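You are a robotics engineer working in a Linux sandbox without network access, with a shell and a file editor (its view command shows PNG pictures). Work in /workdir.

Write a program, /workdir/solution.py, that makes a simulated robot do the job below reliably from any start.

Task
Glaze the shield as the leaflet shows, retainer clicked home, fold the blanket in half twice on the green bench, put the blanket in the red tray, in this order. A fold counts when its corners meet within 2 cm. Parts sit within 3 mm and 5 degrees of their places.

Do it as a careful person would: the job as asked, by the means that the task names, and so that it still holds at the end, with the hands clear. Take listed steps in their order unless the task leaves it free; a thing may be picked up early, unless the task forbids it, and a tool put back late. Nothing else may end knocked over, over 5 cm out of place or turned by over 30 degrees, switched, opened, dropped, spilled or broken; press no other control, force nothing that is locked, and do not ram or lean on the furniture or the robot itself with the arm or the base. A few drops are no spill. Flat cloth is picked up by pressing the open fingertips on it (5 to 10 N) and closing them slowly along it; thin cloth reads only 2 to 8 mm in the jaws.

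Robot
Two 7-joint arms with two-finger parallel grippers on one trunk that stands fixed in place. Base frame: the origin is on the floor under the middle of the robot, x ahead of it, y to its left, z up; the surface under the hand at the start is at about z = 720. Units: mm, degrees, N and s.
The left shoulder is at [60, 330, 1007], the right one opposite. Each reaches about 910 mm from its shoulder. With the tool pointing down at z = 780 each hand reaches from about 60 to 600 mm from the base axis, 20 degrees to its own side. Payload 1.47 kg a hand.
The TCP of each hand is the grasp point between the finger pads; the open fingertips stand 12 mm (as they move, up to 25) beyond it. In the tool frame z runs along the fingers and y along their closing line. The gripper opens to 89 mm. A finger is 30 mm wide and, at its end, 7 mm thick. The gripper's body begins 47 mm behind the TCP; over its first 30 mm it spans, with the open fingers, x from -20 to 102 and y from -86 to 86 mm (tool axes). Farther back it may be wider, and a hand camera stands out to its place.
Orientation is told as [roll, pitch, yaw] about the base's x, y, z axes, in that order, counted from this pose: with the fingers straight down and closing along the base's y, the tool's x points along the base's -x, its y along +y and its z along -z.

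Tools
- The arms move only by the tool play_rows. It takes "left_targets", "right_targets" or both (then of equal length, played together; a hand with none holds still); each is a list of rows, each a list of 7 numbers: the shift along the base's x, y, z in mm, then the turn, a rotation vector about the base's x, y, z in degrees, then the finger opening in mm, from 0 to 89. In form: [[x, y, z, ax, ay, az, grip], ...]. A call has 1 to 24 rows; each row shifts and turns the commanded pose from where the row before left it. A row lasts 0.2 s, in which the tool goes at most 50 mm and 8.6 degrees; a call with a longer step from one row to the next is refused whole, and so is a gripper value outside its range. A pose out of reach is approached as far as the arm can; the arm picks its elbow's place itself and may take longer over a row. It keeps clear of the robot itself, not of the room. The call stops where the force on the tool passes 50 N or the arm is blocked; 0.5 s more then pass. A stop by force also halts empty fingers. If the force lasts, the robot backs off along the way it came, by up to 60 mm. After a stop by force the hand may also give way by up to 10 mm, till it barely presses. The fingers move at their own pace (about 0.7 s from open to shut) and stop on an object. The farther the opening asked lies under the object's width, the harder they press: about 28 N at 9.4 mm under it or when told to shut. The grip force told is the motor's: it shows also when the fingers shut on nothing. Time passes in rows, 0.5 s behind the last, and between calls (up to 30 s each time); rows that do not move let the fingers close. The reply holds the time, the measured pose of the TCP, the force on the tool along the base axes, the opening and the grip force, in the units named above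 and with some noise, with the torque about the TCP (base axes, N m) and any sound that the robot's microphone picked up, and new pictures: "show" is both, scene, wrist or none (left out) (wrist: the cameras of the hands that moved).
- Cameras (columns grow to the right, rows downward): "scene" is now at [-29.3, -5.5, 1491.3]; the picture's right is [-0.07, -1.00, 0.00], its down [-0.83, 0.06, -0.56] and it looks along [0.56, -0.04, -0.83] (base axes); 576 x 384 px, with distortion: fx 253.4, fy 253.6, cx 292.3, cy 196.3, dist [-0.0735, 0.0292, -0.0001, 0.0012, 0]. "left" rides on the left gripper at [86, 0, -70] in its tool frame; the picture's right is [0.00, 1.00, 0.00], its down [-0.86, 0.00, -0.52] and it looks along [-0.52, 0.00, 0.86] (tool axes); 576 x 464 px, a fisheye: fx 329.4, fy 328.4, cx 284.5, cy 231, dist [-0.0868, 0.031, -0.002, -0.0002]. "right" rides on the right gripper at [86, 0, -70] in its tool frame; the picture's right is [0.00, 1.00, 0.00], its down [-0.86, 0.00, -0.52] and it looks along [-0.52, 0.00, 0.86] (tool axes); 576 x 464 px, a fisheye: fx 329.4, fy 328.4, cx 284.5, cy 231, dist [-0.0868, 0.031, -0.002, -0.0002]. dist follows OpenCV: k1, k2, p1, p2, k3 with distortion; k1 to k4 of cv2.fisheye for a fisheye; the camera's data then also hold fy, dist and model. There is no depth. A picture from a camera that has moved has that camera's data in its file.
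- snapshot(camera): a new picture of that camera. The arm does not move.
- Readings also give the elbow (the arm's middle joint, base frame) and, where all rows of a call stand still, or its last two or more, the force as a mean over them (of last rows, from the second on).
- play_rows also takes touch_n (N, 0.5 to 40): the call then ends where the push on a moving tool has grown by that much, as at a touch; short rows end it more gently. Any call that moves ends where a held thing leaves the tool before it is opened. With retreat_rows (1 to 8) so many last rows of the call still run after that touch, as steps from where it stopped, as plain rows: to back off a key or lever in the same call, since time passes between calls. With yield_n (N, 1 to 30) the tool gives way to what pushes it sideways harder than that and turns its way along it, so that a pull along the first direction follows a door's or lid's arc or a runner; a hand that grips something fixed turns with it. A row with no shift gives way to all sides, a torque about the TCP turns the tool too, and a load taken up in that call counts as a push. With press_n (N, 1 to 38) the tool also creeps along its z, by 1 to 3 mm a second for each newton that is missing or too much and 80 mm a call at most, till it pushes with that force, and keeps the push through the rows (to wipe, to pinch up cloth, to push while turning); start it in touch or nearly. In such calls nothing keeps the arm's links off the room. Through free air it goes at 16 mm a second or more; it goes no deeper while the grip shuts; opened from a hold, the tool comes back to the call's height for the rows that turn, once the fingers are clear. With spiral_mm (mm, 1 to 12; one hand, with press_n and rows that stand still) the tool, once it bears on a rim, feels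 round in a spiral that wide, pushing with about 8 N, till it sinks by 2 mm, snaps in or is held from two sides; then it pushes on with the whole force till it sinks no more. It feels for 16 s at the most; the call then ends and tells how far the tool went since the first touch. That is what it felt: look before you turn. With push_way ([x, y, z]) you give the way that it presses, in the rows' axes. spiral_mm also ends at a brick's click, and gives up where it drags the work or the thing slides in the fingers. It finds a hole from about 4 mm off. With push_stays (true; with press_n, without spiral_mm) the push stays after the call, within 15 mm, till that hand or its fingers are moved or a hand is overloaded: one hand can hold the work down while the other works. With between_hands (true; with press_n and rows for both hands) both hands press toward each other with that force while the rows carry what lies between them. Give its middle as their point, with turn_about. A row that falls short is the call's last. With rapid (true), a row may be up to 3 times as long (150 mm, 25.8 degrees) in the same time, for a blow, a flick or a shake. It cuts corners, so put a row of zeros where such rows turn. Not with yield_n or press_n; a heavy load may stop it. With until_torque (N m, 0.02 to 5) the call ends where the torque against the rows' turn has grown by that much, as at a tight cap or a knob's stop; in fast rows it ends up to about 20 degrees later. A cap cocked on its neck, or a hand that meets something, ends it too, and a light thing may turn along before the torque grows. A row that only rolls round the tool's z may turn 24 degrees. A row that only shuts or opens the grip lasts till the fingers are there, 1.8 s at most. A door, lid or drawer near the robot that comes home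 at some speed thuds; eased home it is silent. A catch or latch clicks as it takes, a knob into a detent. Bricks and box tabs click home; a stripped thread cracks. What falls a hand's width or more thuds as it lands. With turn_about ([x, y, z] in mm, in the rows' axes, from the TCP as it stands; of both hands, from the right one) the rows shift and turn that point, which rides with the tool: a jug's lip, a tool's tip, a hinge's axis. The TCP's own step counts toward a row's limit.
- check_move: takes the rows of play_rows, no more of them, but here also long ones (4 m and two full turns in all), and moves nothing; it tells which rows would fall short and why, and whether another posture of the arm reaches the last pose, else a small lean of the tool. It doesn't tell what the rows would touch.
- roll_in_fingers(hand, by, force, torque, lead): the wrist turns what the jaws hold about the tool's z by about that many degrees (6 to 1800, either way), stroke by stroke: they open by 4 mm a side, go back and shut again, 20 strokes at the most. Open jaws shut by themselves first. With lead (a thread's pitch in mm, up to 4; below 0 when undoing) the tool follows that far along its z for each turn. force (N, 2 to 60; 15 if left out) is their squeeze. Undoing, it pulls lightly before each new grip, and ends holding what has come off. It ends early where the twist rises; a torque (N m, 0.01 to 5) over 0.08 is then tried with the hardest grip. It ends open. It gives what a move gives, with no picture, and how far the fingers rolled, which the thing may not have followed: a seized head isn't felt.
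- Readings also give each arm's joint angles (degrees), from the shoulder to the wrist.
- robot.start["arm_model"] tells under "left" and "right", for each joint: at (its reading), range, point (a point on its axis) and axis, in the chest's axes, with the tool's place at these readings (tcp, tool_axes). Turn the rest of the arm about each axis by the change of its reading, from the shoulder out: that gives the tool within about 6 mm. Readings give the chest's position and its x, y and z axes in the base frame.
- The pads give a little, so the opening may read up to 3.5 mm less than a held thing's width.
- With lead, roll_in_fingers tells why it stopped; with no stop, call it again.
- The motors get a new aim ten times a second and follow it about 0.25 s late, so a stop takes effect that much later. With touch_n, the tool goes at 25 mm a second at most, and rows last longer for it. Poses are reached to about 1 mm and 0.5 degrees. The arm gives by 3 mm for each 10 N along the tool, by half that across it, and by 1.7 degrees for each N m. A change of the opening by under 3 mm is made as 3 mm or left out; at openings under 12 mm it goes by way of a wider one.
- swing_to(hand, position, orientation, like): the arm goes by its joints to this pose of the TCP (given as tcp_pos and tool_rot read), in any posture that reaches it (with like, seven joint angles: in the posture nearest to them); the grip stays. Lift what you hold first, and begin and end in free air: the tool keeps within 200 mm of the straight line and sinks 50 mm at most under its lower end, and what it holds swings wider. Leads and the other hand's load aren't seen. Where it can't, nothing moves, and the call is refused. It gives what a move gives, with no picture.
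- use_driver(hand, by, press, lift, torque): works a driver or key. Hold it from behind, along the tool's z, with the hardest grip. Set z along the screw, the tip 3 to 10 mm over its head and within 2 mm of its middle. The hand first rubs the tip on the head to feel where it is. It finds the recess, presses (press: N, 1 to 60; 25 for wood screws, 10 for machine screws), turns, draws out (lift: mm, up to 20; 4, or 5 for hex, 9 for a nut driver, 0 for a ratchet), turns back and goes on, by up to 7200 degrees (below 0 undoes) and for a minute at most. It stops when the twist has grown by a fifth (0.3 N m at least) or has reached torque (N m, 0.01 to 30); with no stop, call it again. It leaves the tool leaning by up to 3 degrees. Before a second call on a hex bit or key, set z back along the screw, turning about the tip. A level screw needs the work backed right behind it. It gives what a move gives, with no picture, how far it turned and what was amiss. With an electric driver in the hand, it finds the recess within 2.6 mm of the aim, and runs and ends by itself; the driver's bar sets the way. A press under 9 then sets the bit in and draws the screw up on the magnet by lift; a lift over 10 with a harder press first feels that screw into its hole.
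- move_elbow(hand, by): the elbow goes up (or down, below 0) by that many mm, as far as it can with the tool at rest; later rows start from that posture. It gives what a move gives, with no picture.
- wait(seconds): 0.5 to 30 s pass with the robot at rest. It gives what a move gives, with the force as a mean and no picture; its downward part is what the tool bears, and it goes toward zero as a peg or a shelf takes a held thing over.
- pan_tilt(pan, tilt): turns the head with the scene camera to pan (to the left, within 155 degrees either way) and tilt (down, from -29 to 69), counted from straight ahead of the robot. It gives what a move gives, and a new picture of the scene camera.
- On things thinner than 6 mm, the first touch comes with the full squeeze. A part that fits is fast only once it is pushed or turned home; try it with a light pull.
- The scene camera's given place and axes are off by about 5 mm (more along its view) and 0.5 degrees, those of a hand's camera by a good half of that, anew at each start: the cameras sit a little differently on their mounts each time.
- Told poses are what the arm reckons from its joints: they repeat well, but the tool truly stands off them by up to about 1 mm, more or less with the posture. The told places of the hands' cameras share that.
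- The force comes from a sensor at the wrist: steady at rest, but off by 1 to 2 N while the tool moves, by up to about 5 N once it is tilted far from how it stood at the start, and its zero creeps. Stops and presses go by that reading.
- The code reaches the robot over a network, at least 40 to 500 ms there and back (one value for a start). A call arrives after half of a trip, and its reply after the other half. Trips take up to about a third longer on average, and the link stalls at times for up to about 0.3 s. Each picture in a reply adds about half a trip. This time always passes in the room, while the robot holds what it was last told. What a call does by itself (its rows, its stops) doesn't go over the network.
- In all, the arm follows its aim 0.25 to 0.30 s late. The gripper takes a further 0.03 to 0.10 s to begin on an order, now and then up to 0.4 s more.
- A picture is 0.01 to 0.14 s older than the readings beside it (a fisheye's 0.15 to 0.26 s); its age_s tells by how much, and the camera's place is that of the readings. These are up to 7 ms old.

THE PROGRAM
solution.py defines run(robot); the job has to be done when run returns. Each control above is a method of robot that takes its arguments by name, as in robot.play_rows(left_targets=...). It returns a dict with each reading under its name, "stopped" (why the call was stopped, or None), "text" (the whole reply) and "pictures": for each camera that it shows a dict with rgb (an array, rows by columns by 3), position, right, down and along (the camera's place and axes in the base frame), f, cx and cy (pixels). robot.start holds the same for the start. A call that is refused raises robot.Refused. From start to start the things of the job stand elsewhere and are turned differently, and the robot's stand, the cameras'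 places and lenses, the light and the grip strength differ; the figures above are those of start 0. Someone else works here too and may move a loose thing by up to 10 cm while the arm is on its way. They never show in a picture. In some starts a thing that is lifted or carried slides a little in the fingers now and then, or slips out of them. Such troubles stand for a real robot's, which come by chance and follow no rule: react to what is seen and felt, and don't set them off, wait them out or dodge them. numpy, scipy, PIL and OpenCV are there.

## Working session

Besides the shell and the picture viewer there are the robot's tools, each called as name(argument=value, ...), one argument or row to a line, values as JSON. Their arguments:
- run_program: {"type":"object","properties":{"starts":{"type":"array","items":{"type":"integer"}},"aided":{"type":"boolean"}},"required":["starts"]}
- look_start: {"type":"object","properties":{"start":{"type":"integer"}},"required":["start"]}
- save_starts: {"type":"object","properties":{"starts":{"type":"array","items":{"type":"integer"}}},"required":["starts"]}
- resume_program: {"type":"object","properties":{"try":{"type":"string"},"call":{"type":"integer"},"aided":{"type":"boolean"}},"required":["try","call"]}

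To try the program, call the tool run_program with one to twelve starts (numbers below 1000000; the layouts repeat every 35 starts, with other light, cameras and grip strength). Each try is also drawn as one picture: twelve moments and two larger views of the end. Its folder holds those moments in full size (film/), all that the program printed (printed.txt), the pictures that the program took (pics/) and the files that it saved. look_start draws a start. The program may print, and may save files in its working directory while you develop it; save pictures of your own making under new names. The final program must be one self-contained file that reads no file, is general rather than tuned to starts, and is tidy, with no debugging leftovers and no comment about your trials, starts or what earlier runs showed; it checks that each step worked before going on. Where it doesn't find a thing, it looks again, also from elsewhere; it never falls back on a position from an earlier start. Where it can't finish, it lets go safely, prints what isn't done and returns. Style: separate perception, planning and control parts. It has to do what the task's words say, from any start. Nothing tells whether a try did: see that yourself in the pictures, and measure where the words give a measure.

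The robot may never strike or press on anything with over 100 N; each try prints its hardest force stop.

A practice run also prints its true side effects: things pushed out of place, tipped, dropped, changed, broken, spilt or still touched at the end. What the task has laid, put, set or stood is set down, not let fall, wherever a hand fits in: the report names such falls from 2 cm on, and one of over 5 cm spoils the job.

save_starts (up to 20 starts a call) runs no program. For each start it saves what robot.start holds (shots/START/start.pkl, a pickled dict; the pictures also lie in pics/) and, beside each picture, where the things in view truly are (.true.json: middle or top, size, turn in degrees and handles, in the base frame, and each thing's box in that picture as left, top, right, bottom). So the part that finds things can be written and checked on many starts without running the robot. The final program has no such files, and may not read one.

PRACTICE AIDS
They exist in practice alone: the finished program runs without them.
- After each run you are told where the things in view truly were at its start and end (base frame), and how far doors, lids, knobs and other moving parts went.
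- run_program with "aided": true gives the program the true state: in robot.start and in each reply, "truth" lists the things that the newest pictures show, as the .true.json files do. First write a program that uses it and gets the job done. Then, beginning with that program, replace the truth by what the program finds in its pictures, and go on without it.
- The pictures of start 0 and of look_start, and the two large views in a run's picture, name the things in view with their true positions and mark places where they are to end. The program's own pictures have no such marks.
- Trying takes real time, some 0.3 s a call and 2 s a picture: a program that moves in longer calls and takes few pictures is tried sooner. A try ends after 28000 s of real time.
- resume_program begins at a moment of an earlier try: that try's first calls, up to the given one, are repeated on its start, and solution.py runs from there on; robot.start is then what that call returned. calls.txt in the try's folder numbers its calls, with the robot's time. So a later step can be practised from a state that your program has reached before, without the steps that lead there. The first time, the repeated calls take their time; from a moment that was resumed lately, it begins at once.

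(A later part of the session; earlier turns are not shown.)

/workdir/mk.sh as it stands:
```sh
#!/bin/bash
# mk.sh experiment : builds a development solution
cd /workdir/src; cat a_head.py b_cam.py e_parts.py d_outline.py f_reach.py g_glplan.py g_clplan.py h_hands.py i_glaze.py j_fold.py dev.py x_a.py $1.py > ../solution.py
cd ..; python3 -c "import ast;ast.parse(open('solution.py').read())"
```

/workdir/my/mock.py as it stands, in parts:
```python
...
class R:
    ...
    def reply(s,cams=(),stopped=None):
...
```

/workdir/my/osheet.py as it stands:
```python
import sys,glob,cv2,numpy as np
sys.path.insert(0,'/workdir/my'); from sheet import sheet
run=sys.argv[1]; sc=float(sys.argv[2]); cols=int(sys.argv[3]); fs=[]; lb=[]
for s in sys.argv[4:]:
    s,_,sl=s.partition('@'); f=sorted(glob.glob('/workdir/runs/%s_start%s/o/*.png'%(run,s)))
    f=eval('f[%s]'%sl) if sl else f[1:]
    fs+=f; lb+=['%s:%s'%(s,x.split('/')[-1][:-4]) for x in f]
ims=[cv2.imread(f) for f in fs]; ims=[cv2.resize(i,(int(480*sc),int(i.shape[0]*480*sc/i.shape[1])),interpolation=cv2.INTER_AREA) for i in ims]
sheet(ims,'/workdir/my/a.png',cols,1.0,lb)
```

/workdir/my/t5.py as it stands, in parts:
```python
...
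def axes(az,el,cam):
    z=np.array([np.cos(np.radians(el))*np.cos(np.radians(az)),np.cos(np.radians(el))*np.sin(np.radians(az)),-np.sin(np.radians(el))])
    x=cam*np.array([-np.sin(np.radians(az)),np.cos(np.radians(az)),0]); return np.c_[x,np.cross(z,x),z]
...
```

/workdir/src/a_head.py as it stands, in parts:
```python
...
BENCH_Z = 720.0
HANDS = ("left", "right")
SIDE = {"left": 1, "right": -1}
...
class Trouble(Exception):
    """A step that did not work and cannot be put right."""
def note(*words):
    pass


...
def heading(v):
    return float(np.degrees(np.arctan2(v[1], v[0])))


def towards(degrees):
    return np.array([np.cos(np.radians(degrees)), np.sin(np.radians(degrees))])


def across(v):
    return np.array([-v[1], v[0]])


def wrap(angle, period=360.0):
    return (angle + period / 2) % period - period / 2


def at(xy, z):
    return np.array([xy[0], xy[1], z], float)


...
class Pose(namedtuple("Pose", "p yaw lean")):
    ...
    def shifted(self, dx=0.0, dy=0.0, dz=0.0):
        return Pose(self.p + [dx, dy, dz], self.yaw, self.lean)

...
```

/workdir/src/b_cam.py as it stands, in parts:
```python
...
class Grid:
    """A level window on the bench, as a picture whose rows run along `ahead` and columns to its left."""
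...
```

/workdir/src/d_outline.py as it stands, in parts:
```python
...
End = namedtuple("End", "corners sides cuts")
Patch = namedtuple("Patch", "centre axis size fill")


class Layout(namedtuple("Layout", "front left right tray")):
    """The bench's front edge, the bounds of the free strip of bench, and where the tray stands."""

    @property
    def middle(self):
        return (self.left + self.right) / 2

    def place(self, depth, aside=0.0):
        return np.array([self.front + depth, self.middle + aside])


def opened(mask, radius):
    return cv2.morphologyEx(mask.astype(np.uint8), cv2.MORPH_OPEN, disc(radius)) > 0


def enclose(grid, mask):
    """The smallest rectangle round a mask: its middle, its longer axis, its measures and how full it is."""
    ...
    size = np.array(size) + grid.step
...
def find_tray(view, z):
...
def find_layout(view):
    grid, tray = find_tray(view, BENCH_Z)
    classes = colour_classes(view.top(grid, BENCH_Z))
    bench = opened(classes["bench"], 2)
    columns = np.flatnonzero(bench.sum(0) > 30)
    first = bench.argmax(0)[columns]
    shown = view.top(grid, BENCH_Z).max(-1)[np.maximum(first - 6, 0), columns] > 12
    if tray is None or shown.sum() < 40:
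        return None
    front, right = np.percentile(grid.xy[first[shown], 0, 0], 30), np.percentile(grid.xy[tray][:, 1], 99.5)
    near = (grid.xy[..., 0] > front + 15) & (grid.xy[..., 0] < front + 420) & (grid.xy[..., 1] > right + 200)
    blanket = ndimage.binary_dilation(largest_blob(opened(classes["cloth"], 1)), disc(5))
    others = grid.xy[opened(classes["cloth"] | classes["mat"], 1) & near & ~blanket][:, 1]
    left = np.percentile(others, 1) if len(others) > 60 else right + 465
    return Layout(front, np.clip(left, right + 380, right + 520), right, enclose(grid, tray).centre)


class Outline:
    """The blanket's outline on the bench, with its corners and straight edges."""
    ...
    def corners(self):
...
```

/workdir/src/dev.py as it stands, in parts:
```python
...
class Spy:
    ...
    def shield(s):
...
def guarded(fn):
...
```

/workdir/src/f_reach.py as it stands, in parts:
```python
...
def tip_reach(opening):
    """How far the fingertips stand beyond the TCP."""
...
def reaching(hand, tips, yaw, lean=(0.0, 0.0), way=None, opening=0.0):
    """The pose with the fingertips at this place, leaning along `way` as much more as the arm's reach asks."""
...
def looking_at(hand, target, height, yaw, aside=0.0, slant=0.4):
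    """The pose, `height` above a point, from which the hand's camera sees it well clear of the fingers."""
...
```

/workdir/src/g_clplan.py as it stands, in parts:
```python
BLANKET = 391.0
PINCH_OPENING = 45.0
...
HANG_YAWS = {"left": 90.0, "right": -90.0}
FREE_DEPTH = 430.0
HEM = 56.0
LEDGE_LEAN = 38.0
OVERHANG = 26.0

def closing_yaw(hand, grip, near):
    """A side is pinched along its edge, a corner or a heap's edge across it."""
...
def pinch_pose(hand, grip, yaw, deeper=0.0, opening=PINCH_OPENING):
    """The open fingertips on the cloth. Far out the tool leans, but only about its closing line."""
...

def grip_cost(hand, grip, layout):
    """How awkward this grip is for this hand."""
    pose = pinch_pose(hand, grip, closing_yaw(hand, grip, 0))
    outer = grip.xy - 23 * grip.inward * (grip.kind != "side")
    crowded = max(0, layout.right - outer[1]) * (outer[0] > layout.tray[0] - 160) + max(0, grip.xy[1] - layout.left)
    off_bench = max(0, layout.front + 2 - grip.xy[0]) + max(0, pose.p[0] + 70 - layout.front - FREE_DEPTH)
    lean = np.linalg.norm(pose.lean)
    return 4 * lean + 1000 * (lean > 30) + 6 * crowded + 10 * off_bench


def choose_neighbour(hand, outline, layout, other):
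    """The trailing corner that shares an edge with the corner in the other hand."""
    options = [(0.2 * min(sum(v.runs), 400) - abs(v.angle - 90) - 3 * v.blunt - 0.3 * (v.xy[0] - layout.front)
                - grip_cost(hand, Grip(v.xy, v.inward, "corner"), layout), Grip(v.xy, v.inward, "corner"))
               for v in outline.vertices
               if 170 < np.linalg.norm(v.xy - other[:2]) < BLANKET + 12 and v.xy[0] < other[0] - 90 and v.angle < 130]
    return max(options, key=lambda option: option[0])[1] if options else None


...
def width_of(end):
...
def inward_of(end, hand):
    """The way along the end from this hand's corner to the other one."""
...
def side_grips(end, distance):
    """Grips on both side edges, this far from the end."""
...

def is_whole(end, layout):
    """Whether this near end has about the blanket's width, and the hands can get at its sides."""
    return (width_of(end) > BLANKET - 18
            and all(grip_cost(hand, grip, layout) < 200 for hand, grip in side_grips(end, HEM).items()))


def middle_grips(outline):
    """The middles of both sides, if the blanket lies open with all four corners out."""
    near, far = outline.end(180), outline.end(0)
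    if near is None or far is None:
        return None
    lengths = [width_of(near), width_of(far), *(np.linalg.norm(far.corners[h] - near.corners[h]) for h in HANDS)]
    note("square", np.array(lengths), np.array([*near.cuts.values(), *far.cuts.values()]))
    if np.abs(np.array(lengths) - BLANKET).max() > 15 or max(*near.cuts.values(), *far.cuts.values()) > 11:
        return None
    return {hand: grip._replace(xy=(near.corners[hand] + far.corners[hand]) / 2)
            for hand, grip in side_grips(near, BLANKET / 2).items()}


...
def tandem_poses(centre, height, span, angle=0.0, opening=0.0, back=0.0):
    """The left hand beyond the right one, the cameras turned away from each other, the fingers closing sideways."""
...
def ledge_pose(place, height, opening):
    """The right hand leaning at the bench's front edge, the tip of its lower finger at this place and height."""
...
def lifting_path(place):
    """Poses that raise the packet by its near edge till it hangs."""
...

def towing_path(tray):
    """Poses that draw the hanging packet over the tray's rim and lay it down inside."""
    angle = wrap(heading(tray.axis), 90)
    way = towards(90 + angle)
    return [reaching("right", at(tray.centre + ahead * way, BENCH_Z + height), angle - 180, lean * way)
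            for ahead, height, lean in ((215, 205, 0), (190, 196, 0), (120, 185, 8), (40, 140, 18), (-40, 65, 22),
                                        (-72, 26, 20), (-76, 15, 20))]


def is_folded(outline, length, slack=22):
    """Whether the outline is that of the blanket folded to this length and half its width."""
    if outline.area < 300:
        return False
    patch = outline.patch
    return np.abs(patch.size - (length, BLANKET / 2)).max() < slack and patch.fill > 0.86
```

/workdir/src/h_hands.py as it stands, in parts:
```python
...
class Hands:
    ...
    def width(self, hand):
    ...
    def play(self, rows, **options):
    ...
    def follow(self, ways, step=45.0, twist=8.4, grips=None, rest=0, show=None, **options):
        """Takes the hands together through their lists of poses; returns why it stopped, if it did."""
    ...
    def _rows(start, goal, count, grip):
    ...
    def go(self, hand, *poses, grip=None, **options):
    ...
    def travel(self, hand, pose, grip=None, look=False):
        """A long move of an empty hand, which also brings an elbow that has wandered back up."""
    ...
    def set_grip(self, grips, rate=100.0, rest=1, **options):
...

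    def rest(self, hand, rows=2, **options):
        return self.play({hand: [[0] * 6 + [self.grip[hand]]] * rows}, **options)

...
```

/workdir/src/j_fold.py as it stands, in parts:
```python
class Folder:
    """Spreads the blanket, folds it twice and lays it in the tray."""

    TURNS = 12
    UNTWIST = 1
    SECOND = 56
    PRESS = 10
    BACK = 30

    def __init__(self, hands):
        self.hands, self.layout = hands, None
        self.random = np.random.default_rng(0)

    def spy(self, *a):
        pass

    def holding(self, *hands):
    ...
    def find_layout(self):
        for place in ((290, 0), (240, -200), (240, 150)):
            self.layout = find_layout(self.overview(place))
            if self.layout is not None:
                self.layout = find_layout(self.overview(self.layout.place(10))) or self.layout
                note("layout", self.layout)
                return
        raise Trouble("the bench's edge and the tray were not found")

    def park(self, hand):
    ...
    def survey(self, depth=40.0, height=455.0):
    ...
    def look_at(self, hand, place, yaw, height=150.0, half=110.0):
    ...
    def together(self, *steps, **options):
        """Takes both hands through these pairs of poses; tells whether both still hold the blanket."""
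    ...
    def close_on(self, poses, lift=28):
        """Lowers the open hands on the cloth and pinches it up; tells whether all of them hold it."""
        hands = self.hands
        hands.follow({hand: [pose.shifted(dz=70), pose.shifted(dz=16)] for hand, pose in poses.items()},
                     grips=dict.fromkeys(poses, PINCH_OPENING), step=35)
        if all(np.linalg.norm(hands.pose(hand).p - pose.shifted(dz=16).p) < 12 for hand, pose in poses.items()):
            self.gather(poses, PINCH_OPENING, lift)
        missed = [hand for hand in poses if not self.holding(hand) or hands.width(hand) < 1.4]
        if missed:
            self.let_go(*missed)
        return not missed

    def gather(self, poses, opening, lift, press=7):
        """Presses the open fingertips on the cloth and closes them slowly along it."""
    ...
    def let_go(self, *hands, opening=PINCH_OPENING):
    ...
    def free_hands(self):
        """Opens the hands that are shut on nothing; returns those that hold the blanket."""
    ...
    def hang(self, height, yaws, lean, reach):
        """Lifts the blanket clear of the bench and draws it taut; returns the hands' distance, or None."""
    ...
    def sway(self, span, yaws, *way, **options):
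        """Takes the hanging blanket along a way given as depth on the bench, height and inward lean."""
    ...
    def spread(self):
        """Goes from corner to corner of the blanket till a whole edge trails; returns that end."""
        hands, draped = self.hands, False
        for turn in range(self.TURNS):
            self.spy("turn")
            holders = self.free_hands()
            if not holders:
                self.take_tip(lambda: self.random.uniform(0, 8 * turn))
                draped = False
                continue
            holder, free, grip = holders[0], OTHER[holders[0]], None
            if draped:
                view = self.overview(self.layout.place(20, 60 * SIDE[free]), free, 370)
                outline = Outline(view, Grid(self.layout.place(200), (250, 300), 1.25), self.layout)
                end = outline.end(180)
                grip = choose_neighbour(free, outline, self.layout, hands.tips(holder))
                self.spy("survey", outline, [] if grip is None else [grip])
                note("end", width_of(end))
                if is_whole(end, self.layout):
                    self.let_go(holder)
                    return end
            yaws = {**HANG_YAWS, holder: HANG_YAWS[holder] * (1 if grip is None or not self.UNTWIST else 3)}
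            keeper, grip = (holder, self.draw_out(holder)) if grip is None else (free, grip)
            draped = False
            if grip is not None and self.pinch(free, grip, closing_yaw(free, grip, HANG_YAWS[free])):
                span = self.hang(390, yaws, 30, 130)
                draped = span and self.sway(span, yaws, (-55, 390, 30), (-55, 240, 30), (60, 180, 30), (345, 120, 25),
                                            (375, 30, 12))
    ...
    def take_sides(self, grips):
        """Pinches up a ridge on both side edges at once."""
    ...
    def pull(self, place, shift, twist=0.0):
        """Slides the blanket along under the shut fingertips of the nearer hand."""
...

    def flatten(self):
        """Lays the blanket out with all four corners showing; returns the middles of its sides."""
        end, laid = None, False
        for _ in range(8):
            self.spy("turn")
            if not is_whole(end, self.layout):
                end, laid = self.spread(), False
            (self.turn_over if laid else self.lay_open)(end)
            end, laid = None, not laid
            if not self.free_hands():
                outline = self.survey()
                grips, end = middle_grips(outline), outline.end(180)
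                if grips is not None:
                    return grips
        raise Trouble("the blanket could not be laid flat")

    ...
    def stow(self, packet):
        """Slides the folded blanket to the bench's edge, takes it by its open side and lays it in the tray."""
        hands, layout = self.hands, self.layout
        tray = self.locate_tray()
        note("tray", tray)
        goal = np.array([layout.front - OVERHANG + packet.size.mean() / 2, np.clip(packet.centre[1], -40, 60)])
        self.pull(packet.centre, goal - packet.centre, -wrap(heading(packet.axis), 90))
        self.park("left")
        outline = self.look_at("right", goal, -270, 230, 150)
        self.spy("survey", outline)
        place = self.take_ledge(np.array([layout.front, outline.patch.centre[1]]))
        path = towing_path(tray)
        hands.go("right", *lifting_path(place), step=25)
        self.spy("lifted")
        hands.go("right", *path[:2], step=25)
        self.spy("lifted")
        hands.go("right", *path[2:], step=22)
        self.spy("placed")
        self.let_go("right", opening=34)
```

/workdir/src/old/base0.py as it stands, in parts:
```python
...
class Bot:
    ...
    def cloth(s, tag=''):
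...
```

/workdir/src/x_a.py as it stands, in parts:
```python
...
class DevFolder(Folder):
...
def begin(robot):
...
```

View /workdir/my/a.png

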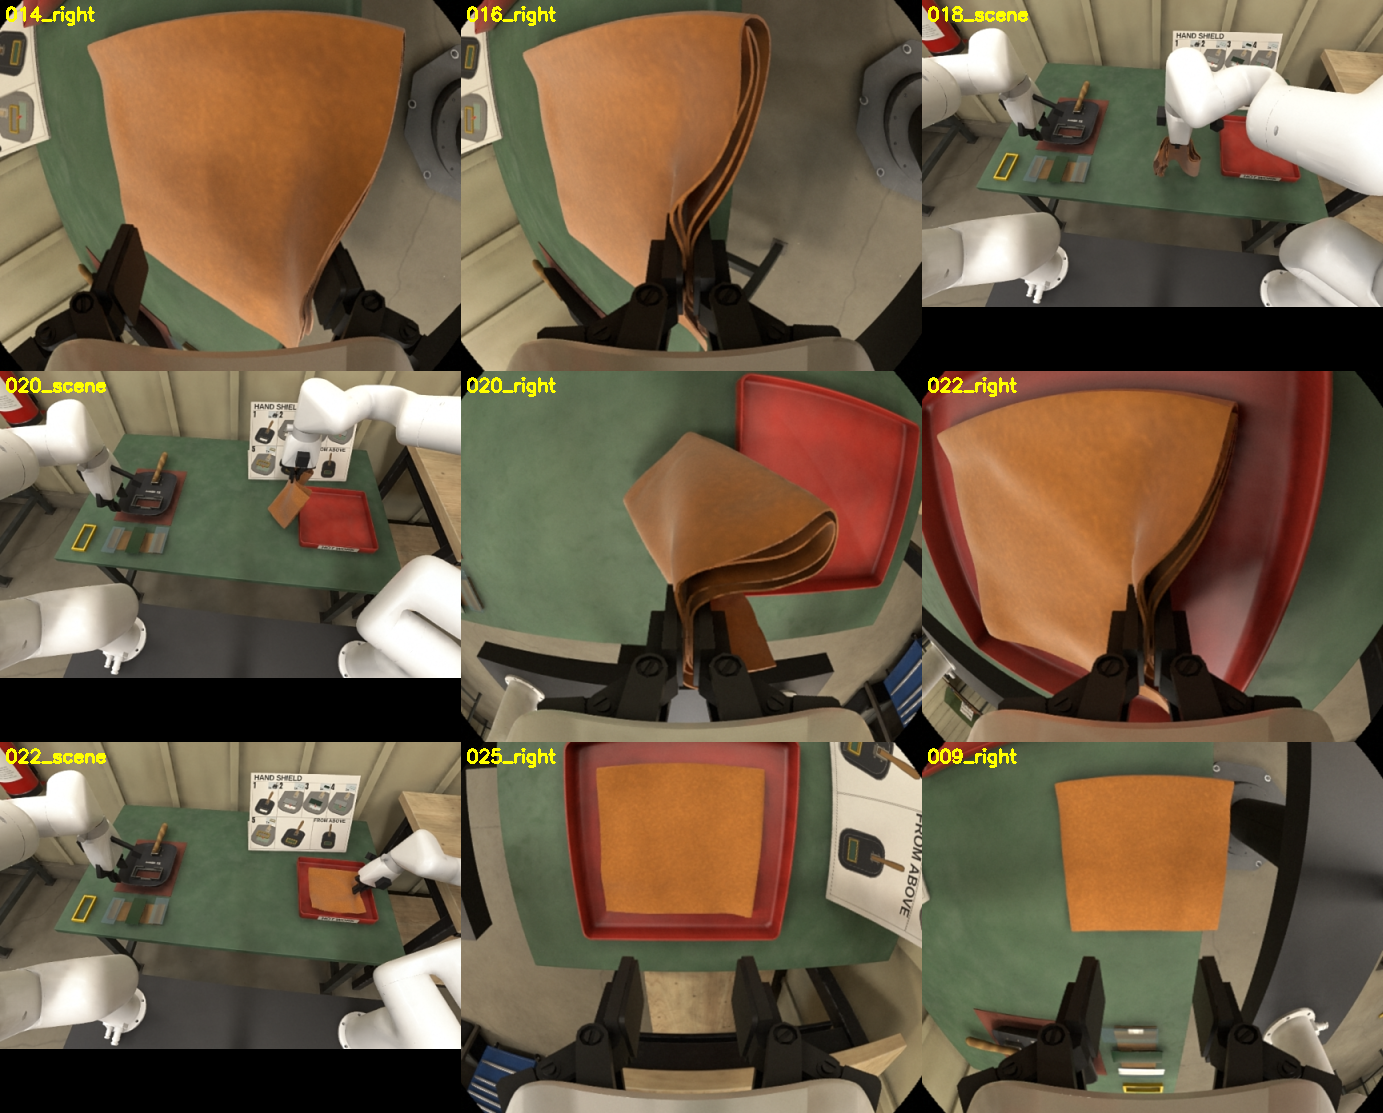

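```bash
cd /workdir; grep -v '^together None' runs/016_start16/log.txt | cut -c1-170 | head -32; grep -B2 'STOP' runs/016_start16/calls.log | grep -B2 -E 'limit|50|block' | grep -v changed | cut -c1-190 | head -30; ls runs/016_start16/o
```

```text
S [706. 415.]
VAR 56 15
layout Layout(front=np.float64(331.19999999999993), left=np.float64(298.9), right=np.float64(-187.1), tray=array([ 622.2, -337.1]))
## survey call 12 t 27.30 w 43 [[575, 54, 721], [670, -49, 724], [468, -87, 721], [444, 103, 722]] [140, 205, 191, 139, 177, 272] [275.6 263.9] 0.73
pinch [('right', [635.0, -46.0, 743.0], [0.0, 0.0], 4.4)]
pinch [('left', [465.0, 168.0, 743.0], [0.0, 0.0], 2.3)]
stretched 429.49
## survey call 31 t 72.70 w 336 [[723, 98, 722], [734, -133, 744], [505, 60, 722], [744, 297, 721]] [231, 299, 336, 200, 221, 430] [453.1 266.1] 0.56
end 0.00
pinch [('left', [537.0, 57.0, 743.0], [0.0, 0.0], 0.0)]
pinch [('left', [536.0, 55.0, 743.0], [0.0, 0.0], 0.0)]
pinch [('left', [539.0, 54.0, 743.0], [0.0, 0.0], 2.1)]
together stopped in row 6 (left hand): the force on the tool changed by as much [2.1, 3.9]
stretched 293.23
## survey call 56 t 121.40 w 611 [[558, -167, 756], [733, -104, 721], [676, 179, 745], [386, 151, 721]] [185, 288, 291, 361, 365, 430] [390.2 359.4] 0.78
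end 416.14
pinch [('left', [412.0, 143.0, 743.0], [0.0, 0.0], 0.0), ('right', [591.0, -173.0, 743.0], [0.0, 0.0], 0.0)]
## survey call 73 t 147.00 w 658 [[560, -164, 761], [733, -104, 721], [661, 163, 732], [385, 150, 721]] [183, 276, 276, 359, 342, 430] [388.3 340.2] 0.82
pinch [('left', [411.0, 143.0, 743.0], [0.0, 0.0], 2.8), ('right', [590.0, -174.0, 743.0], [0.0, 0.0], 4.4)]
together stopped in row 5 (left hand): the force on the tool changed by as much [2.8, 4.8]
stretched 384.94
## survey call 86 t 175.60 w 750 [[703, -132, 733], [382, -166, 733], [336, 215, 721], [669, 247, 723]] [322, 383, 334, 380, 505, 502] [406.2 365.6] 0.74
square [263.4 301.3 357.5 361.3] [6.1 1.2 2.1 0.9]
## survey call 87 t 177.20 w 753 [[703, -132, 733], [382, -166, 733], [336, 215, 721], [669, 247, 723]] [322, 383, 334, 380, 505, 502] [405.1 366.5] 0.74
pinch [('left', [667.0, 229.0, 743.0], [0.0, 0.0], 4.4)]
pinch [('right', [412.0, -66.0, 743.0], [0.0, 0.0], 2.1)]
stretched 441.36
## survey call 140 t 290.10 w 1467 [[481, 100, 721], [698, -116, 721], [497, 73, 724], [707, 290, 742]] [306, 275, 301, 295, 31, 406] [344.2 340.5] 0.58
end 0.00
pinch [('right', [510.0, 92.0, 743.0], [0.0, 0.0], 2.1)]
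together stopped in row 6 (right hand): the force on the tool changed by as muc [3.2, 2.1]
stretched 298.82
--
#16 play_rows {'touch_n': 3} t=34.7 w=67(+10)
    r n=5 p[634.7, -46.7, 744.9] r[0.0, 0.1, -101.0] F[0.2, -0.3, 1.2] w44.9/0.2 q[ 16  50  13  82 -13  50 -45]
--
--
#48 play_rows {'touch_n': 3} t=101.4 w=504(+9)
--
--
    l n=5 p[410.5, 143.6, 747.5] r[0.0, 0.3, 105.9] F[0.0, 0.0, 0.4] w44.9/0.2 q[ 29  13  -1 144   1  22 -47]
    r n=5 p[589.7, -173.7, 746.5] r[-0.1, -0.2, -50.5] F[0.0, -0.2, 0.4] w45.3/0.3 q[  14   34    3  109   -3   37 -111]
--
#96 play_rows {} t=202.3 w=856(+8)
    r n=7 p[400.1, -71.8, 778.7] r[-0.2, -0.2, 10.8] F[-0.3, -0.5, 2.3] w48.8/0.1 q[  15   13   21  138  -10   30 -146]
    STOP stopped in row 7 (right hand): the force on the tool passed its limit at 50 N (the readings are from after the stop); the commanded pose is now the measured one
--
#100 play_rows {} t=207.5 w=877(+7)
    r n=4 p[404.0, -69.5, 778.8] r[0.1, -0.2, 11.0] F[0.2, 0.1, 0.3] w48.1/0.0 q[  15   14   22  137  -10   31 -147]
    STOP stopped in row 4 (right hand): the force on the tool passed its limit at 50 N (the readings are from after the stop); the commanded pose is now the measured one
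--
#104 play_rows {} t=213.6 w=902(+7)
    r n=4 p[407.9, -72.3, 779.3] r[0.1, 0.0, 12.2] F[-0.3, -0.3, 3.1] w45.3/0.1 q[  14   14   22  136  -10   31 -148]
    STOP stopped in row 4 (right hand): the force on the tool passed its limit at 50 N (the readings are from after the stop); the commanded pose is now the measured one
--
#111 play_rows {} t=231.1 w=1013(+16)
    r n=4 p[408.9, -76.9, 778.7] r[-0.3, -0.2, 13.7] F[0.2, 0.5, 3.0] w45.3/0.1 q[   2   15   33  137  -17   32 -146]
    STOP stopped in row 4 (right hand): the force on the tool passed its limit at 50 N (the readings are from after the stop); the commanded pose is now the measured one
--
#115 play_rows {} t=236.1 w=1061(+18)
    r n=4 p[414.8, -79.2, 779.2] r[-0.1, 0.0, 13.3] F[-0.5, -0.9, 2.2] w44.9/0.0 q[   1   16   33  136  -16   32 -146]
    STOP stopped in row 4 (right hand): the force on the tool passed its limit at 50 N (the readings are from after the stop); the commanded pose is now the measured one
012.png
031.png
056.png
073.png
086.png
087.png
140.png
151.png
163.png
```

```bash
cd /workdir; python3 my/osheet.py 016 0.5 6 16 7 0 >/dev/null 2>&1; python3 -c "
import cv2; print(cv2.imread('my/a.png').shape)"
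```

```text
(800, 1440, 3)
```

View /workdir/my/a.png

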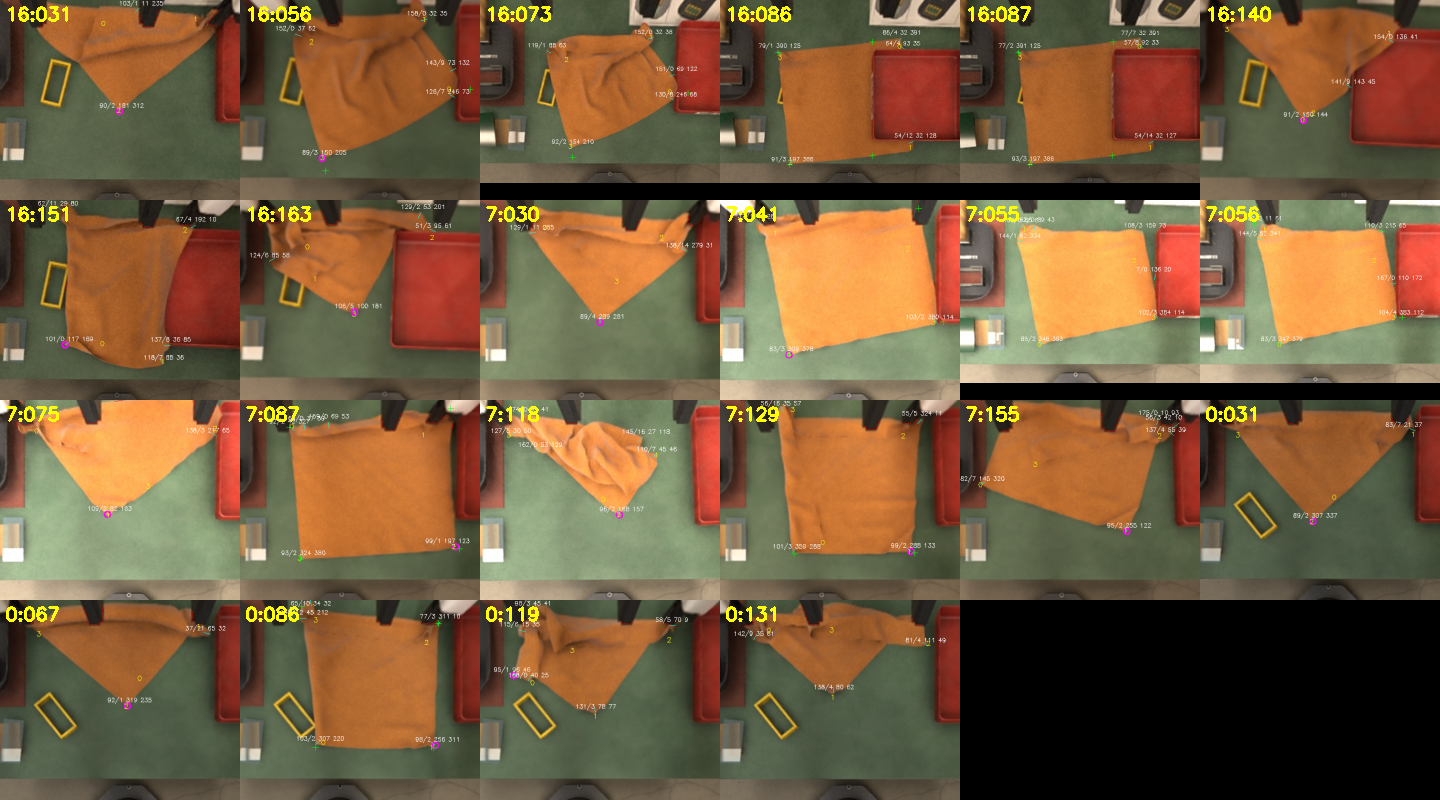

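```bash
cd /workdir; python3 - <<'E'
import cv2,numpy as np,re
T=[]
for s in (2,13,31,3,15,17,30,21):
    log=open(f'runs/016_start{s}/log.txt').read()
    c=int(re.findall(r'## gripped call (\d+)',log)[0])
    im=cv2.imread(f'runs/016_start{s}/v/{c:03d}_right.png')[190:350,195:375]
    im=cv2.resize(im,None,fx=1.9,fy=1.9,interpolation=cv2.INTER_CUBIC); cv2.putText(im,str(s),(5,25),0,0.8,(0,255,255),2); T.append(im)
cv2.imwrite('my/a.png',np.vstack([np.hstack(T[:4]),np.hstack(T[4:])]))
E
```

```text
(no output)
```

View /workdir/my/a.png

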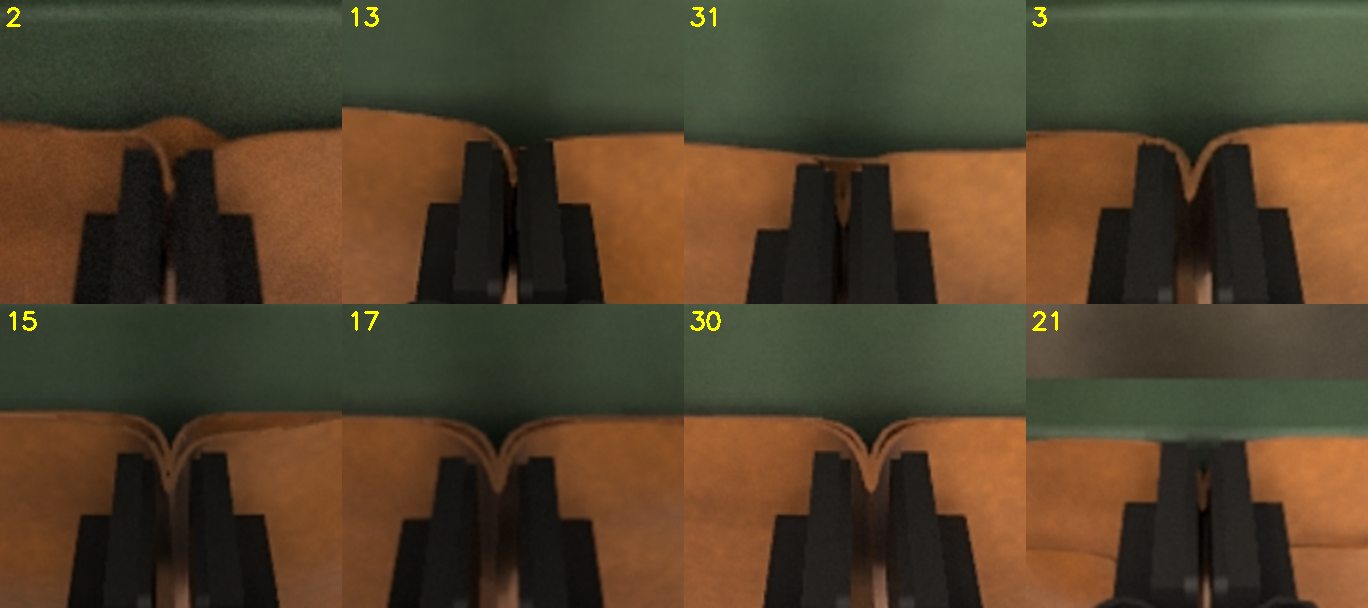

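```bash
cd /workdir; python3 - <<'E'
import re,ast,numpy as np
np.set_printoptions(precision=1,suppress=True,linewidth=200)
for b in ('014','015','016'):
  import glob
  for f in sorted(glob.glob(f'runs/{b}_start*/log.txt')):
    L=open(f).read().split('\n')
    k=[i for i,l in enumerate(L) if l.startswith('## placed')]
    if not k: continue
    k=k[0]; sv=[l for l in L[:k] if l.startswith('## survey')][-1]; pin=[l for l in L[:k] if l.startswith('pinch')][-1]
    after=[l for l in L[k:] if l.startswith('## survey')]
    if not after: continue
    g=lambda l: np.array(ast.literal_eval(re.search(r'\[\[.*?\]\]',l).group(0)),float)
    c,a=g(sv),g(after[0]); P={h:(p,w) for h,p,_,w in ast.literal_eval(pin[6:])}
    if len(P)<2: continue
    left=np.argsort(-c[:,1])[:2]; right=np.argsort(c[:,1])[:2]; out=[]
    for h,ix in (('left',left),('right',right)):
        n,fa=ix[np.argsort(c[ix,0])]
        out+=[h[0],'err %.0f'%(P[h][0][0]-c[ix,0].mean()),'w',P[h][1],'z',int(c[n,2]),int(c[fa,2]),'len',int(c[fa,0]-c[n,0]),'top-bot',(a[n]-a[fa])[:2].astype(int).tolist(),'|']
    print(f[5:-8],*out,after[0][-19:])
E
```

```text
016_start13 l err 2 w 2.4 z 714 721 len 389 top-bot [-2, -8] | r err -2 w 2.4 z 721 721 len 392 top-bot [-3, -3] |  [394.4 200. ] 0.97
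016_start15 l err 4 w 2.4 z 721 731 len 389 top-bot [-5, 2] | r err 6 w 2.4 z 722 726 len 391 top-bot [-7, 2] | 9] [405. 204.] 0.97
016_start17 l err 1 w 2.9 z 721 721 len 390 top-bot [-4, -1] | r err 6 w 2.5 z 711 732 len 387 top-bot [-6, 2] |  [402.2 205.4] 0.96
016_start2 l err 2 w 2.4 z 721 734 len 391 top-bot [-4, 7] | r err -0 w 3.1 z 724 721 len 395 top-bot [-4, 7] |  [403.5 207. ] 0.96
016_start21 l err -8 w 2.3 z 721 730 len 392 top-bot [28, -6] | r err 23 w 2.3 z 721 721 len 330 top-bot [29, -3] |  [400.5 219. ] 0.97
016_start3 l err -1 w 2.4 z 721 728 len 390 top-bot [-9, 3] | r err -4 w 2.4 z 722 724 len 392 top-bot [-4, 3] |  [402.1 203.9] 0.97
016_start30 l err -2 w 2.4 z 722 723 len 394 top-bot [-3, -3] | r err 0 w 2.4 z 722 721 len 396 top-bot [-4, 7] |  [402.  203.9] 0.96
016_start31 l err -4 w 2.5 z 728 721 len 389 top-bot [-13, -5] | r err -2 w 2.5 z 721 727 len 389 top-bot [-15, -3] |  [406.6 204.1] 0.96
016_start6 l err -6 w 2.4 z 723 733 len 388 top-bot [30, 15] | r err -6 w 2.4 z 721 721 len 393 top-bot [-5, 16] |  [414.  214.5] 0.94
```

```bash
cd /workdir; python3 - <<'E'
p='src/d_outline.py'; s=open(p).read()
i=s.index('class Layout('); j=s.index('def opened(')
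s=s[:i]+'''class Layout(namedtuple("Layout", "front left tray")):
    """The bench's front edge, and the things and the tray that bound the free strip of bench on either side."""

    @property
    def right(self):
        return self.tray.centre[1] + TRAY_HALF * np.abs(self.tray.axis).sum()

    @property
    def middle(self):
        return (np.clip(self.left, self.right + 400, self.right + 500) + self.right) / 2

    def place(self, depth, aside=0.0):
        return np.array([self.front + depth, self.middle + aside])

    def outside_tray(self, xy):
        """How far a place lies outside the tray's walls; below zero within them."""
        beyond = np.abs(np.array([self.tray.axis, across(self.tray.axis)]) @ (xy - self.tray.centre)) - TRAY_HALF
        return np.linalg.norm(np.maximum(beyond, 0)) + min(beyond.max(), 0)

    def room(self, xy):
        return min(self.outside_tray(xy), self.left + 10 - xy[1])


'''+s[j:]
s=s.replace('''Patch = namedtuple("Patch", "centre axis size fill")
''','''Patch = namedtuple("Patch", "centre axis size fill")
TRAY_HALF = 135.0
TRAY_RIM_Z = BENCH_Z + 35
''')
s=s.replace('''    return Layout(front, np.clip(left, right + 380, right + 520), right, enclose(grid, tray).centre)''','''    return Layout(front, left, enclose(*find_tray(view, TRAY_RIM_Z)))''')
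s=s.replace('''    left = np.percentile(others, 1) if len(others) > 60 else right + 465''','''    left = np.percentile(others, 1) if len(others) > 60 else right + 480
    left = np.clip(left, right + 380, right + 600)''')
open(p,'w').write(s)

p='src/g_clplan.py'; s=open(p).read()
i=s.index('def grip_cost('); j=s.index('def choose_neighbour(')
s=s[:i]+'''def finger_room(pose, layout):
    """How far the open fingers stay from the tray and from the things on the left."""
    tips = pose.p + tip_reach(PINCH_OPENING) * pose.axes[:, 2]
    return min(layout.room((tips + pose.axes[:, :2] @ (x, y))[:2]) for x in (-15, 15) for y in (-30, 30))


def grip_cost(hand, grip, layout):
    """How awkward this grip is for this hand; from UNFIT on it is not to be tried."""
    pose = pinch_pose(hand, grip, closing_yaw(hand, grip, 0))
    off_bench = max(0, layout.front + 2 - grip.xy[0]) + max(0, pose.p[0] + 70 - layout.front - FREE_DEPTH)
    lean, room = np.linalg.norm(pose.lean), finger_room(pose, layout)
    return 4 * lean + 4 * max(0, 20 - room) + 10 * off_bench + 5 * UNFIT * (lean > 30 or room < 5)


'''+s[j:]
s=s.replace("HEM = 56.0\n","HEM = 56.0\nUNFIT = 200.0\n")
i=s.index('def is_whole('); j=s.index('def middle_grips(')
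s=s[:i]+'''def is_whole(end):
    """Whether this end has about the blanket's width."""
    return abs(width_of(end) - BLANKET) < 18


def hindered(grips, layout):
    return [hand for hand, grip in grips.items() if grip_cost(hand, grip, layout) >= UNFIT]


'''+s[j:]
s=s.replace('''    return {hand: grip._replace(xy=(near.corners[hand] + far.corners[hand]) / 2)
''','''    return {hand: grip._replace(xy=(near.corners[hand] + far.corners[hand]) / 2 - 2 * near.sides[hand])
''')
i=s.index('def is_folded(')
s=s[:i]+'''def folded_patch(outline, length, slack):
    """The outline's rectangle, if it is that of the blanket folded neatly to this length and half its width."""
    patch = outline.patch
    note("patch", patch.size, "%.3f" % patch.fill)
    neat = np.abs(patch.size - (length + 11, BLANKET / 2 + 9)).max() < slack and patch.fill > 0.99 - 0.006 * slack
    return patch if neat else None
'''
open(p,'w').write(s)

p='src/j_fold.py'; s=open(p).read()
def rep(a,b):
    global s
    assert a in s, a
    s=s.replace(a,b)
rep('''    TURNS = 12
    UNTWIST = 1
    SECOND = 56
    PRESS = 10
    BACK = 30
''','''    UNTWIST = 1
    INSET = 27
    DELTA = 5
    OFF = 0
''')
rep("range(self.TURNS)","range(24)")
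rep('''                note("layout", self.layout)
                return
''','''                self.locate_tray()
                note("layout", self.layout)
                return
''')
rep('''        hands = self.hands
        hands.follow({hand: [pose.shifted(dz=70), pose.shifted(dz=16)] for hand, pose in poses.items()},''','''        hands = self.hands
        if any(finger_room(pose, self.layout) < 3 for pose in poses.values()):
            note("no room")
            return False
        hands.follow({hand: [pose.shifted(dz=70), pose.shifted(dz=16)] for hand, pose in poses.items()},''')
rep("if is_whole(end, self.layout):\n                    self.let_go(holder)","if is_whole(end):\n                    self.let_go(holder)")
i=s.index('    def flatten(')
s=s[:i]+'''    def clear_sides(self, end):
        """Draws the blanket away from what keeps the hands off its sides; returns its near end then, or None."""
        for _ in range(3):
            if not is_whole(end):
                break
            blocked = hindered(side_grips(end, HEM), self.layout)
            if not blocked:
                return end
            corner = end.corners[blocked[0]]
            spot = corner + 70 * inward_of(end, blocked[0]) + 40 * end.sides[blocked[0]]
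            if self.layout.room(spot) < 30:
                break
            note("clear", blocked)
            self.pull(spot, self.layout.place(40, SIDE[blocked[0]] * BLANKET / 2) - corner)
            end = self.survey().end(180)
        return None

    def flatten(self):
        """Lays the blanket out with all four corners showing; returns the middles of its sides."""
        end, laid = None, False
        for _ in range(12):
            self.spy("turn")
            if end is None:
                end, laid = self.spread(), False
            end = self.clear_sides(end)
            if end is None:
                continue
            (self.turn_over if laid else self.lay_open)(end)
            end, laid = None, not laid
            if not self.free_hands():
                outline = self.survey()
                grips, end = middle_grips(outline), outline.end(180)
                if grips is not None and not hindered(grips, self.layout):
                    return grips
        raise Trouble("the blanket could not be laid flat")

    def first_fold(self, grips):
        """Lifts the blanket by the middles of its sides and draws both halves over the bench's edge."""
        span = self.take_sides(grips) and self.hang(225, HANG_YAWS, 4, 40)
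        if not (span and self.sway(span, HANG_YAWS, (-55, 225, 4), (-55, 140, 4), (40, 100, 4), (190, 50, 0),
                                   (205, 10, 0))):
            return False
        self.spy("placed")
        self.let_go(*HANDS)
        return True

    def take_both_plies(self, poses):
        """Pinches up the strip's two plies, then once more to get them deep into the jaws; returns what hangs below."""
        hands = self.hands
        if not self.close_on(poses, lift=12) or hands.width("right") < 4.2:
            return None
        self.spy("gripped")
        length = BLANKET / 2 - 12
        for opening in (44, 36, 30):
            hands.set_grip(dict.fromkeys(HANDS, opening), rate=20, rest=0)
            self.gather(poses, opening, 12, press=10)
            length -= 0.44 * (opening - 6)
            self.spy("gripped")
            if self.holding() and 4.2 < hands.width("right") < 8.5:
                return length
        return None

    def smooth_out(self, poses):
        """Undoes a pinch by opening the fingers while they press on the cloth."""
        held = [hand for hand in poses if self.holding(hand)]
        if held:
            self.hands.follow({hand: [poses[hand].shifted(dz=-8)] for hand in held}, step=5, touch_n=3)
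            self.hands.play({hand: [[0] * 6 + [width] for width in (0, 0, 15, 30, 45)] for hand in held}, press_n=7)
            self.let_go(*held)
            self.spy("smoothed")

    def second_fold(self, strip):
        """Lifts the strip by the middles of its long edges and lays both halves down sideways."""
        hands, layout = self.hands, self.layout
        angle = wrap(heading(strip.axis) - 90, 180)
        self.park("right")
        for inset in self.INSET + np.array([0, 6, -5]):
            span = strip.size[1] - 20 - inset
            centre = strip.centre + (inset - 20) / 2 * towards(angle) + self.DELTA * towards(angle + 90)
            poses = tandem_poses(centre, 0, span, angle, PINCH_OPENING)
            hands.travel("left", poses["left"].shifted(dz=110), grip=PINCH_OPENING)
            hands.travel("right", poses["right"].shifted(-40, 0, 110), grip=PINCH_OPENING)
            length = self.take_both_plies(poses)
            if length is not None:
                break
            self.smooth_out(poses)
        else:
            return False
        depth = min(225, 572 - layout.front)
        start = min(190, 270 - layout.middle)
        if not self.together(tandem_poses(centre, 100, span, angle),
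                             tandem_poses(layout.place(depth, start), length + 30, span), step=35):
            return False
        self.spy("lifted")
        way = ((start - 12, length + 3, 0), (start - 80, length - 20, 0), (start - 150, length - 65, 0),
               (-85, 48, 9), (-128, 22, 21), (-130, 11, 30))
        if not self.together(*(tandem_poses(layout.place(depth, aside), height, span, back=back)
                               for aside, height, back in way), step=30):
            return False
        self.spy("placed")
        self.let_go(*HANDS, opening=20)
        return True

    def locate_tray(self):
        pose = looking_at("right", at(self.layout.tray.centre, BENCH_Z), 380, -90, slant=0.2)
        self.park("left")
        grid, red = find_tray(self.hands.travel("right", pose, grip=PINCH_OPENING, look=True), TRAY_RIM_Z)
        if red is not None and np.abs(enclose(grid, red).size - 2 * TRAY_HALF).max() < 25:
            self.layout = self.layout._replace(tray=enclose(grid, red))

    def take_ledge(self, place):
        """Grips all plies of the edge that stands out over the bench's front, by their faces."""
        hands, wide = self.hands, 80.0
        hands.travel("right", ledge_pose(place + (-48, 0), 90, wide), grip=wide)
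        hands.go("right", *(ledge_pose(place + (depth, 0), height, wide)
                            for depth, height in ((-46, 2), (-30, -18), (-15, -29), (-9, -22))), step=25)
        hands.go("right", ledge_pose(place + (10, 0), -22, wide), step=6, touch_n=2)
        face = hands.tips("right")[0] - wide / 2 * np.cos(np.radians(LEDGE_LEAN))
        place = np.array([face - 2.5, place[1]])
        note("face", face, self.layout.front)
        hands.go("right", ledge_pose(place, -22, wide), ledge_pose(place, 3, wide), step=12, rest=1)
        hands.shut_along("right", {width: ledge_pose(place, 3, width) for width in (wide, 65, 50, 40, 30, 22, 14, 7)})
        note("ledge", hands.width("right"), np.round(hands.reply["right_joint angles"]))
        self.spy("gripped")
        return place

    def stow(self, packet):
        """Slides the folded blanket to the bench's edge, takes it by its open side and lays it in the tray."""
        hands = self.hands
        self.locate_tray()
        goal = np.array([self.layout.front - OVERHANG + packet.size.mean() / 2, max(-60, self.layout.right + 112)])
        self.pull(packet.centre, goal - packet.centre, -wrap(heading(packet.axis), 90))
        self.park("left")
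        outline = self.look_at("right", goal, -180, 230, 150)
        self.spy("survey", outline)
        place = self.take_ledge(np.array([self.layout.front, outline.patch.centre[1] + self.OFF]))
        if not self.holding("right"):
            return False
        path = towing_path(self.layout.tray, self.OFF)
        hands.go("right", *lifting_path(place), *path[:2], step=25)
        self.spy("lifted")
        hands.go("right", *path[2:], step=22)
        self.spy("placed")
        self.let_go("right", opening=34)
        return True

    def stowed(self):
        """The outline of what lies in and around the tray."""
        self.locate_tray()
        view = self.hands.view("right")
        return Outline(view, Grid(self.layout.tray.centre, 240, 1.25), self.layout, BENCH_Z + 8)

    def fetch_back(self, outline):
        """Takes a blanket that lies badly in the tray out again."""
        hands, tray = self.hands, self.layout.tray
        spot = tray.centre + np.clip(outline.centre - tray.centre, -60, 60)
        pose = reaching("right", at(spot, BENCH_Z + 8), -90, opening=PINCH_OPENING)
        hands.travel("right", pose.shifted(dz=110), grip=PINCH_OPENING)
        hands.go("right", pose.shifted(dz=35))
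        self.gather({"right": pose}, PINCH_OPENING, 28)
        hands.go("right", reaching("right", at(spot, BENCH_Z + 380), -90))

    def fold_and_stow(self):
        for attempt in range(6):
            slack = 7 + 1.5 * attempt
            if not self.free_hands():
                self.find_layout()
            strip = self.first_fold(self.flatten()) and folded_patch(self.survey(30, 380), BLANKET, slack)
            packet = strip and self.second_fold(strip) and folded_patch(self.survey(60, 380), BLANKET / 2, slack)
            if packet and self.stow(packet):
                outline = self.stowed()
                self.spy("survey", outline)
                if outline.area < 8000:
                    continue
                inside = max(self.layout.outside_tray(point) for point in outline.rim) < 0
                if inside and folded_patch(outline, BLANKET / 2, slack + 5):
                    return
                if self.layout.outside_tray(outline.centre) < 0:
                    self.fetch_back(outline)
        raise Trouble("the blanket is not folded neatly in the tray")
'''
open(p,'w').write(s)

p='src/h_hands.py'; s=open(p).read()
rep('''    def rest(self, hand''','''    def shut_along(self, hand, poses):
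        """Shuts the fingers by way of these openings, the hand at the pose given for each."""
        steps = list(poses.items())
        rows = [self._rows(a, b, 1, width)[0] for (_, a), (width, b) in zip(steps, steps[1:])]
        return self.play({hand: rows + [[0] * 7] * 3})

    def rest(self, hand''')
open(p,'w').write(s)
p='src/g_clplan.py'; s=open(p).read()
rep("def towing_path(tray):","def towing_path(tray, off=0):")
rep("at(tray.centre + ahead * way, BENCH_Z + height)","at(tray.centre + ahead * way + off * across(way), BENCH_Z + height)")
open(p,'w').write(s)
E
cat > src/x_17.py <<'E'

def experiment(robot):
    H = begin(robot); F = DevFolder(H); F.find_layout(); L = F.layout; S = robot.shield(); note(S, L.right - S[1], L.left - S[1], L.front - S[0])
    for off in (0, 25):
        F.locate_tray()
        goal = np.array([L.front + 76, max(-60, L.right + 112)])
        F.look_at('right', goal, -180, 230, 150); place = F.take_ledge(np.array([L.front, goal[1] + off]))
        path = towing_path(L.tray, off)
        for p in [*lifting_path(place), *path]:
            p = p.shifted(dz=25); st = H.go('right', p, step=25); a = H.pose('right'); note(p.p, np.linalg.norm(a.p - p.p), a.yaw - p.yaw, a.lean - p.lean, np.round(H.reply['right_joint angles']).astype(int), st)
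        F.let_go('right', opening=34)
run = guarded(experiment)
E
./mk.sh x_17; grep -n "layout.tray\|\.right" src/*.py | grep -v "^src/x_" | cut -c1-140
```

```text
src/d_outline.py:20:        return (np.clip(self.left, self.right + 400, self.right + 500) + self.right) / 2
src/j_fold.py:356:        pose = looking_at("right", at(self.layout.tray.centre, BENCH_Z), 380, -90, slant=0.2)
src/j_fold.py:382:        goal = np.array([self.layout.front - OVERHANG + packet.size.mean() / 2, max(-60, self.layout.right + 112)])
src/j_fold.py:390:        path = towing_path(self.layout.tray, self.OFF)
src/j_fold.py:402:        return Outline(view, Grid(self.layout.tray.centre, 240, 1.25), self.layout, BENCH_Z + 8)
src/j_fold.py:406:        hands, tray = self.hands, self.layout.tray
```

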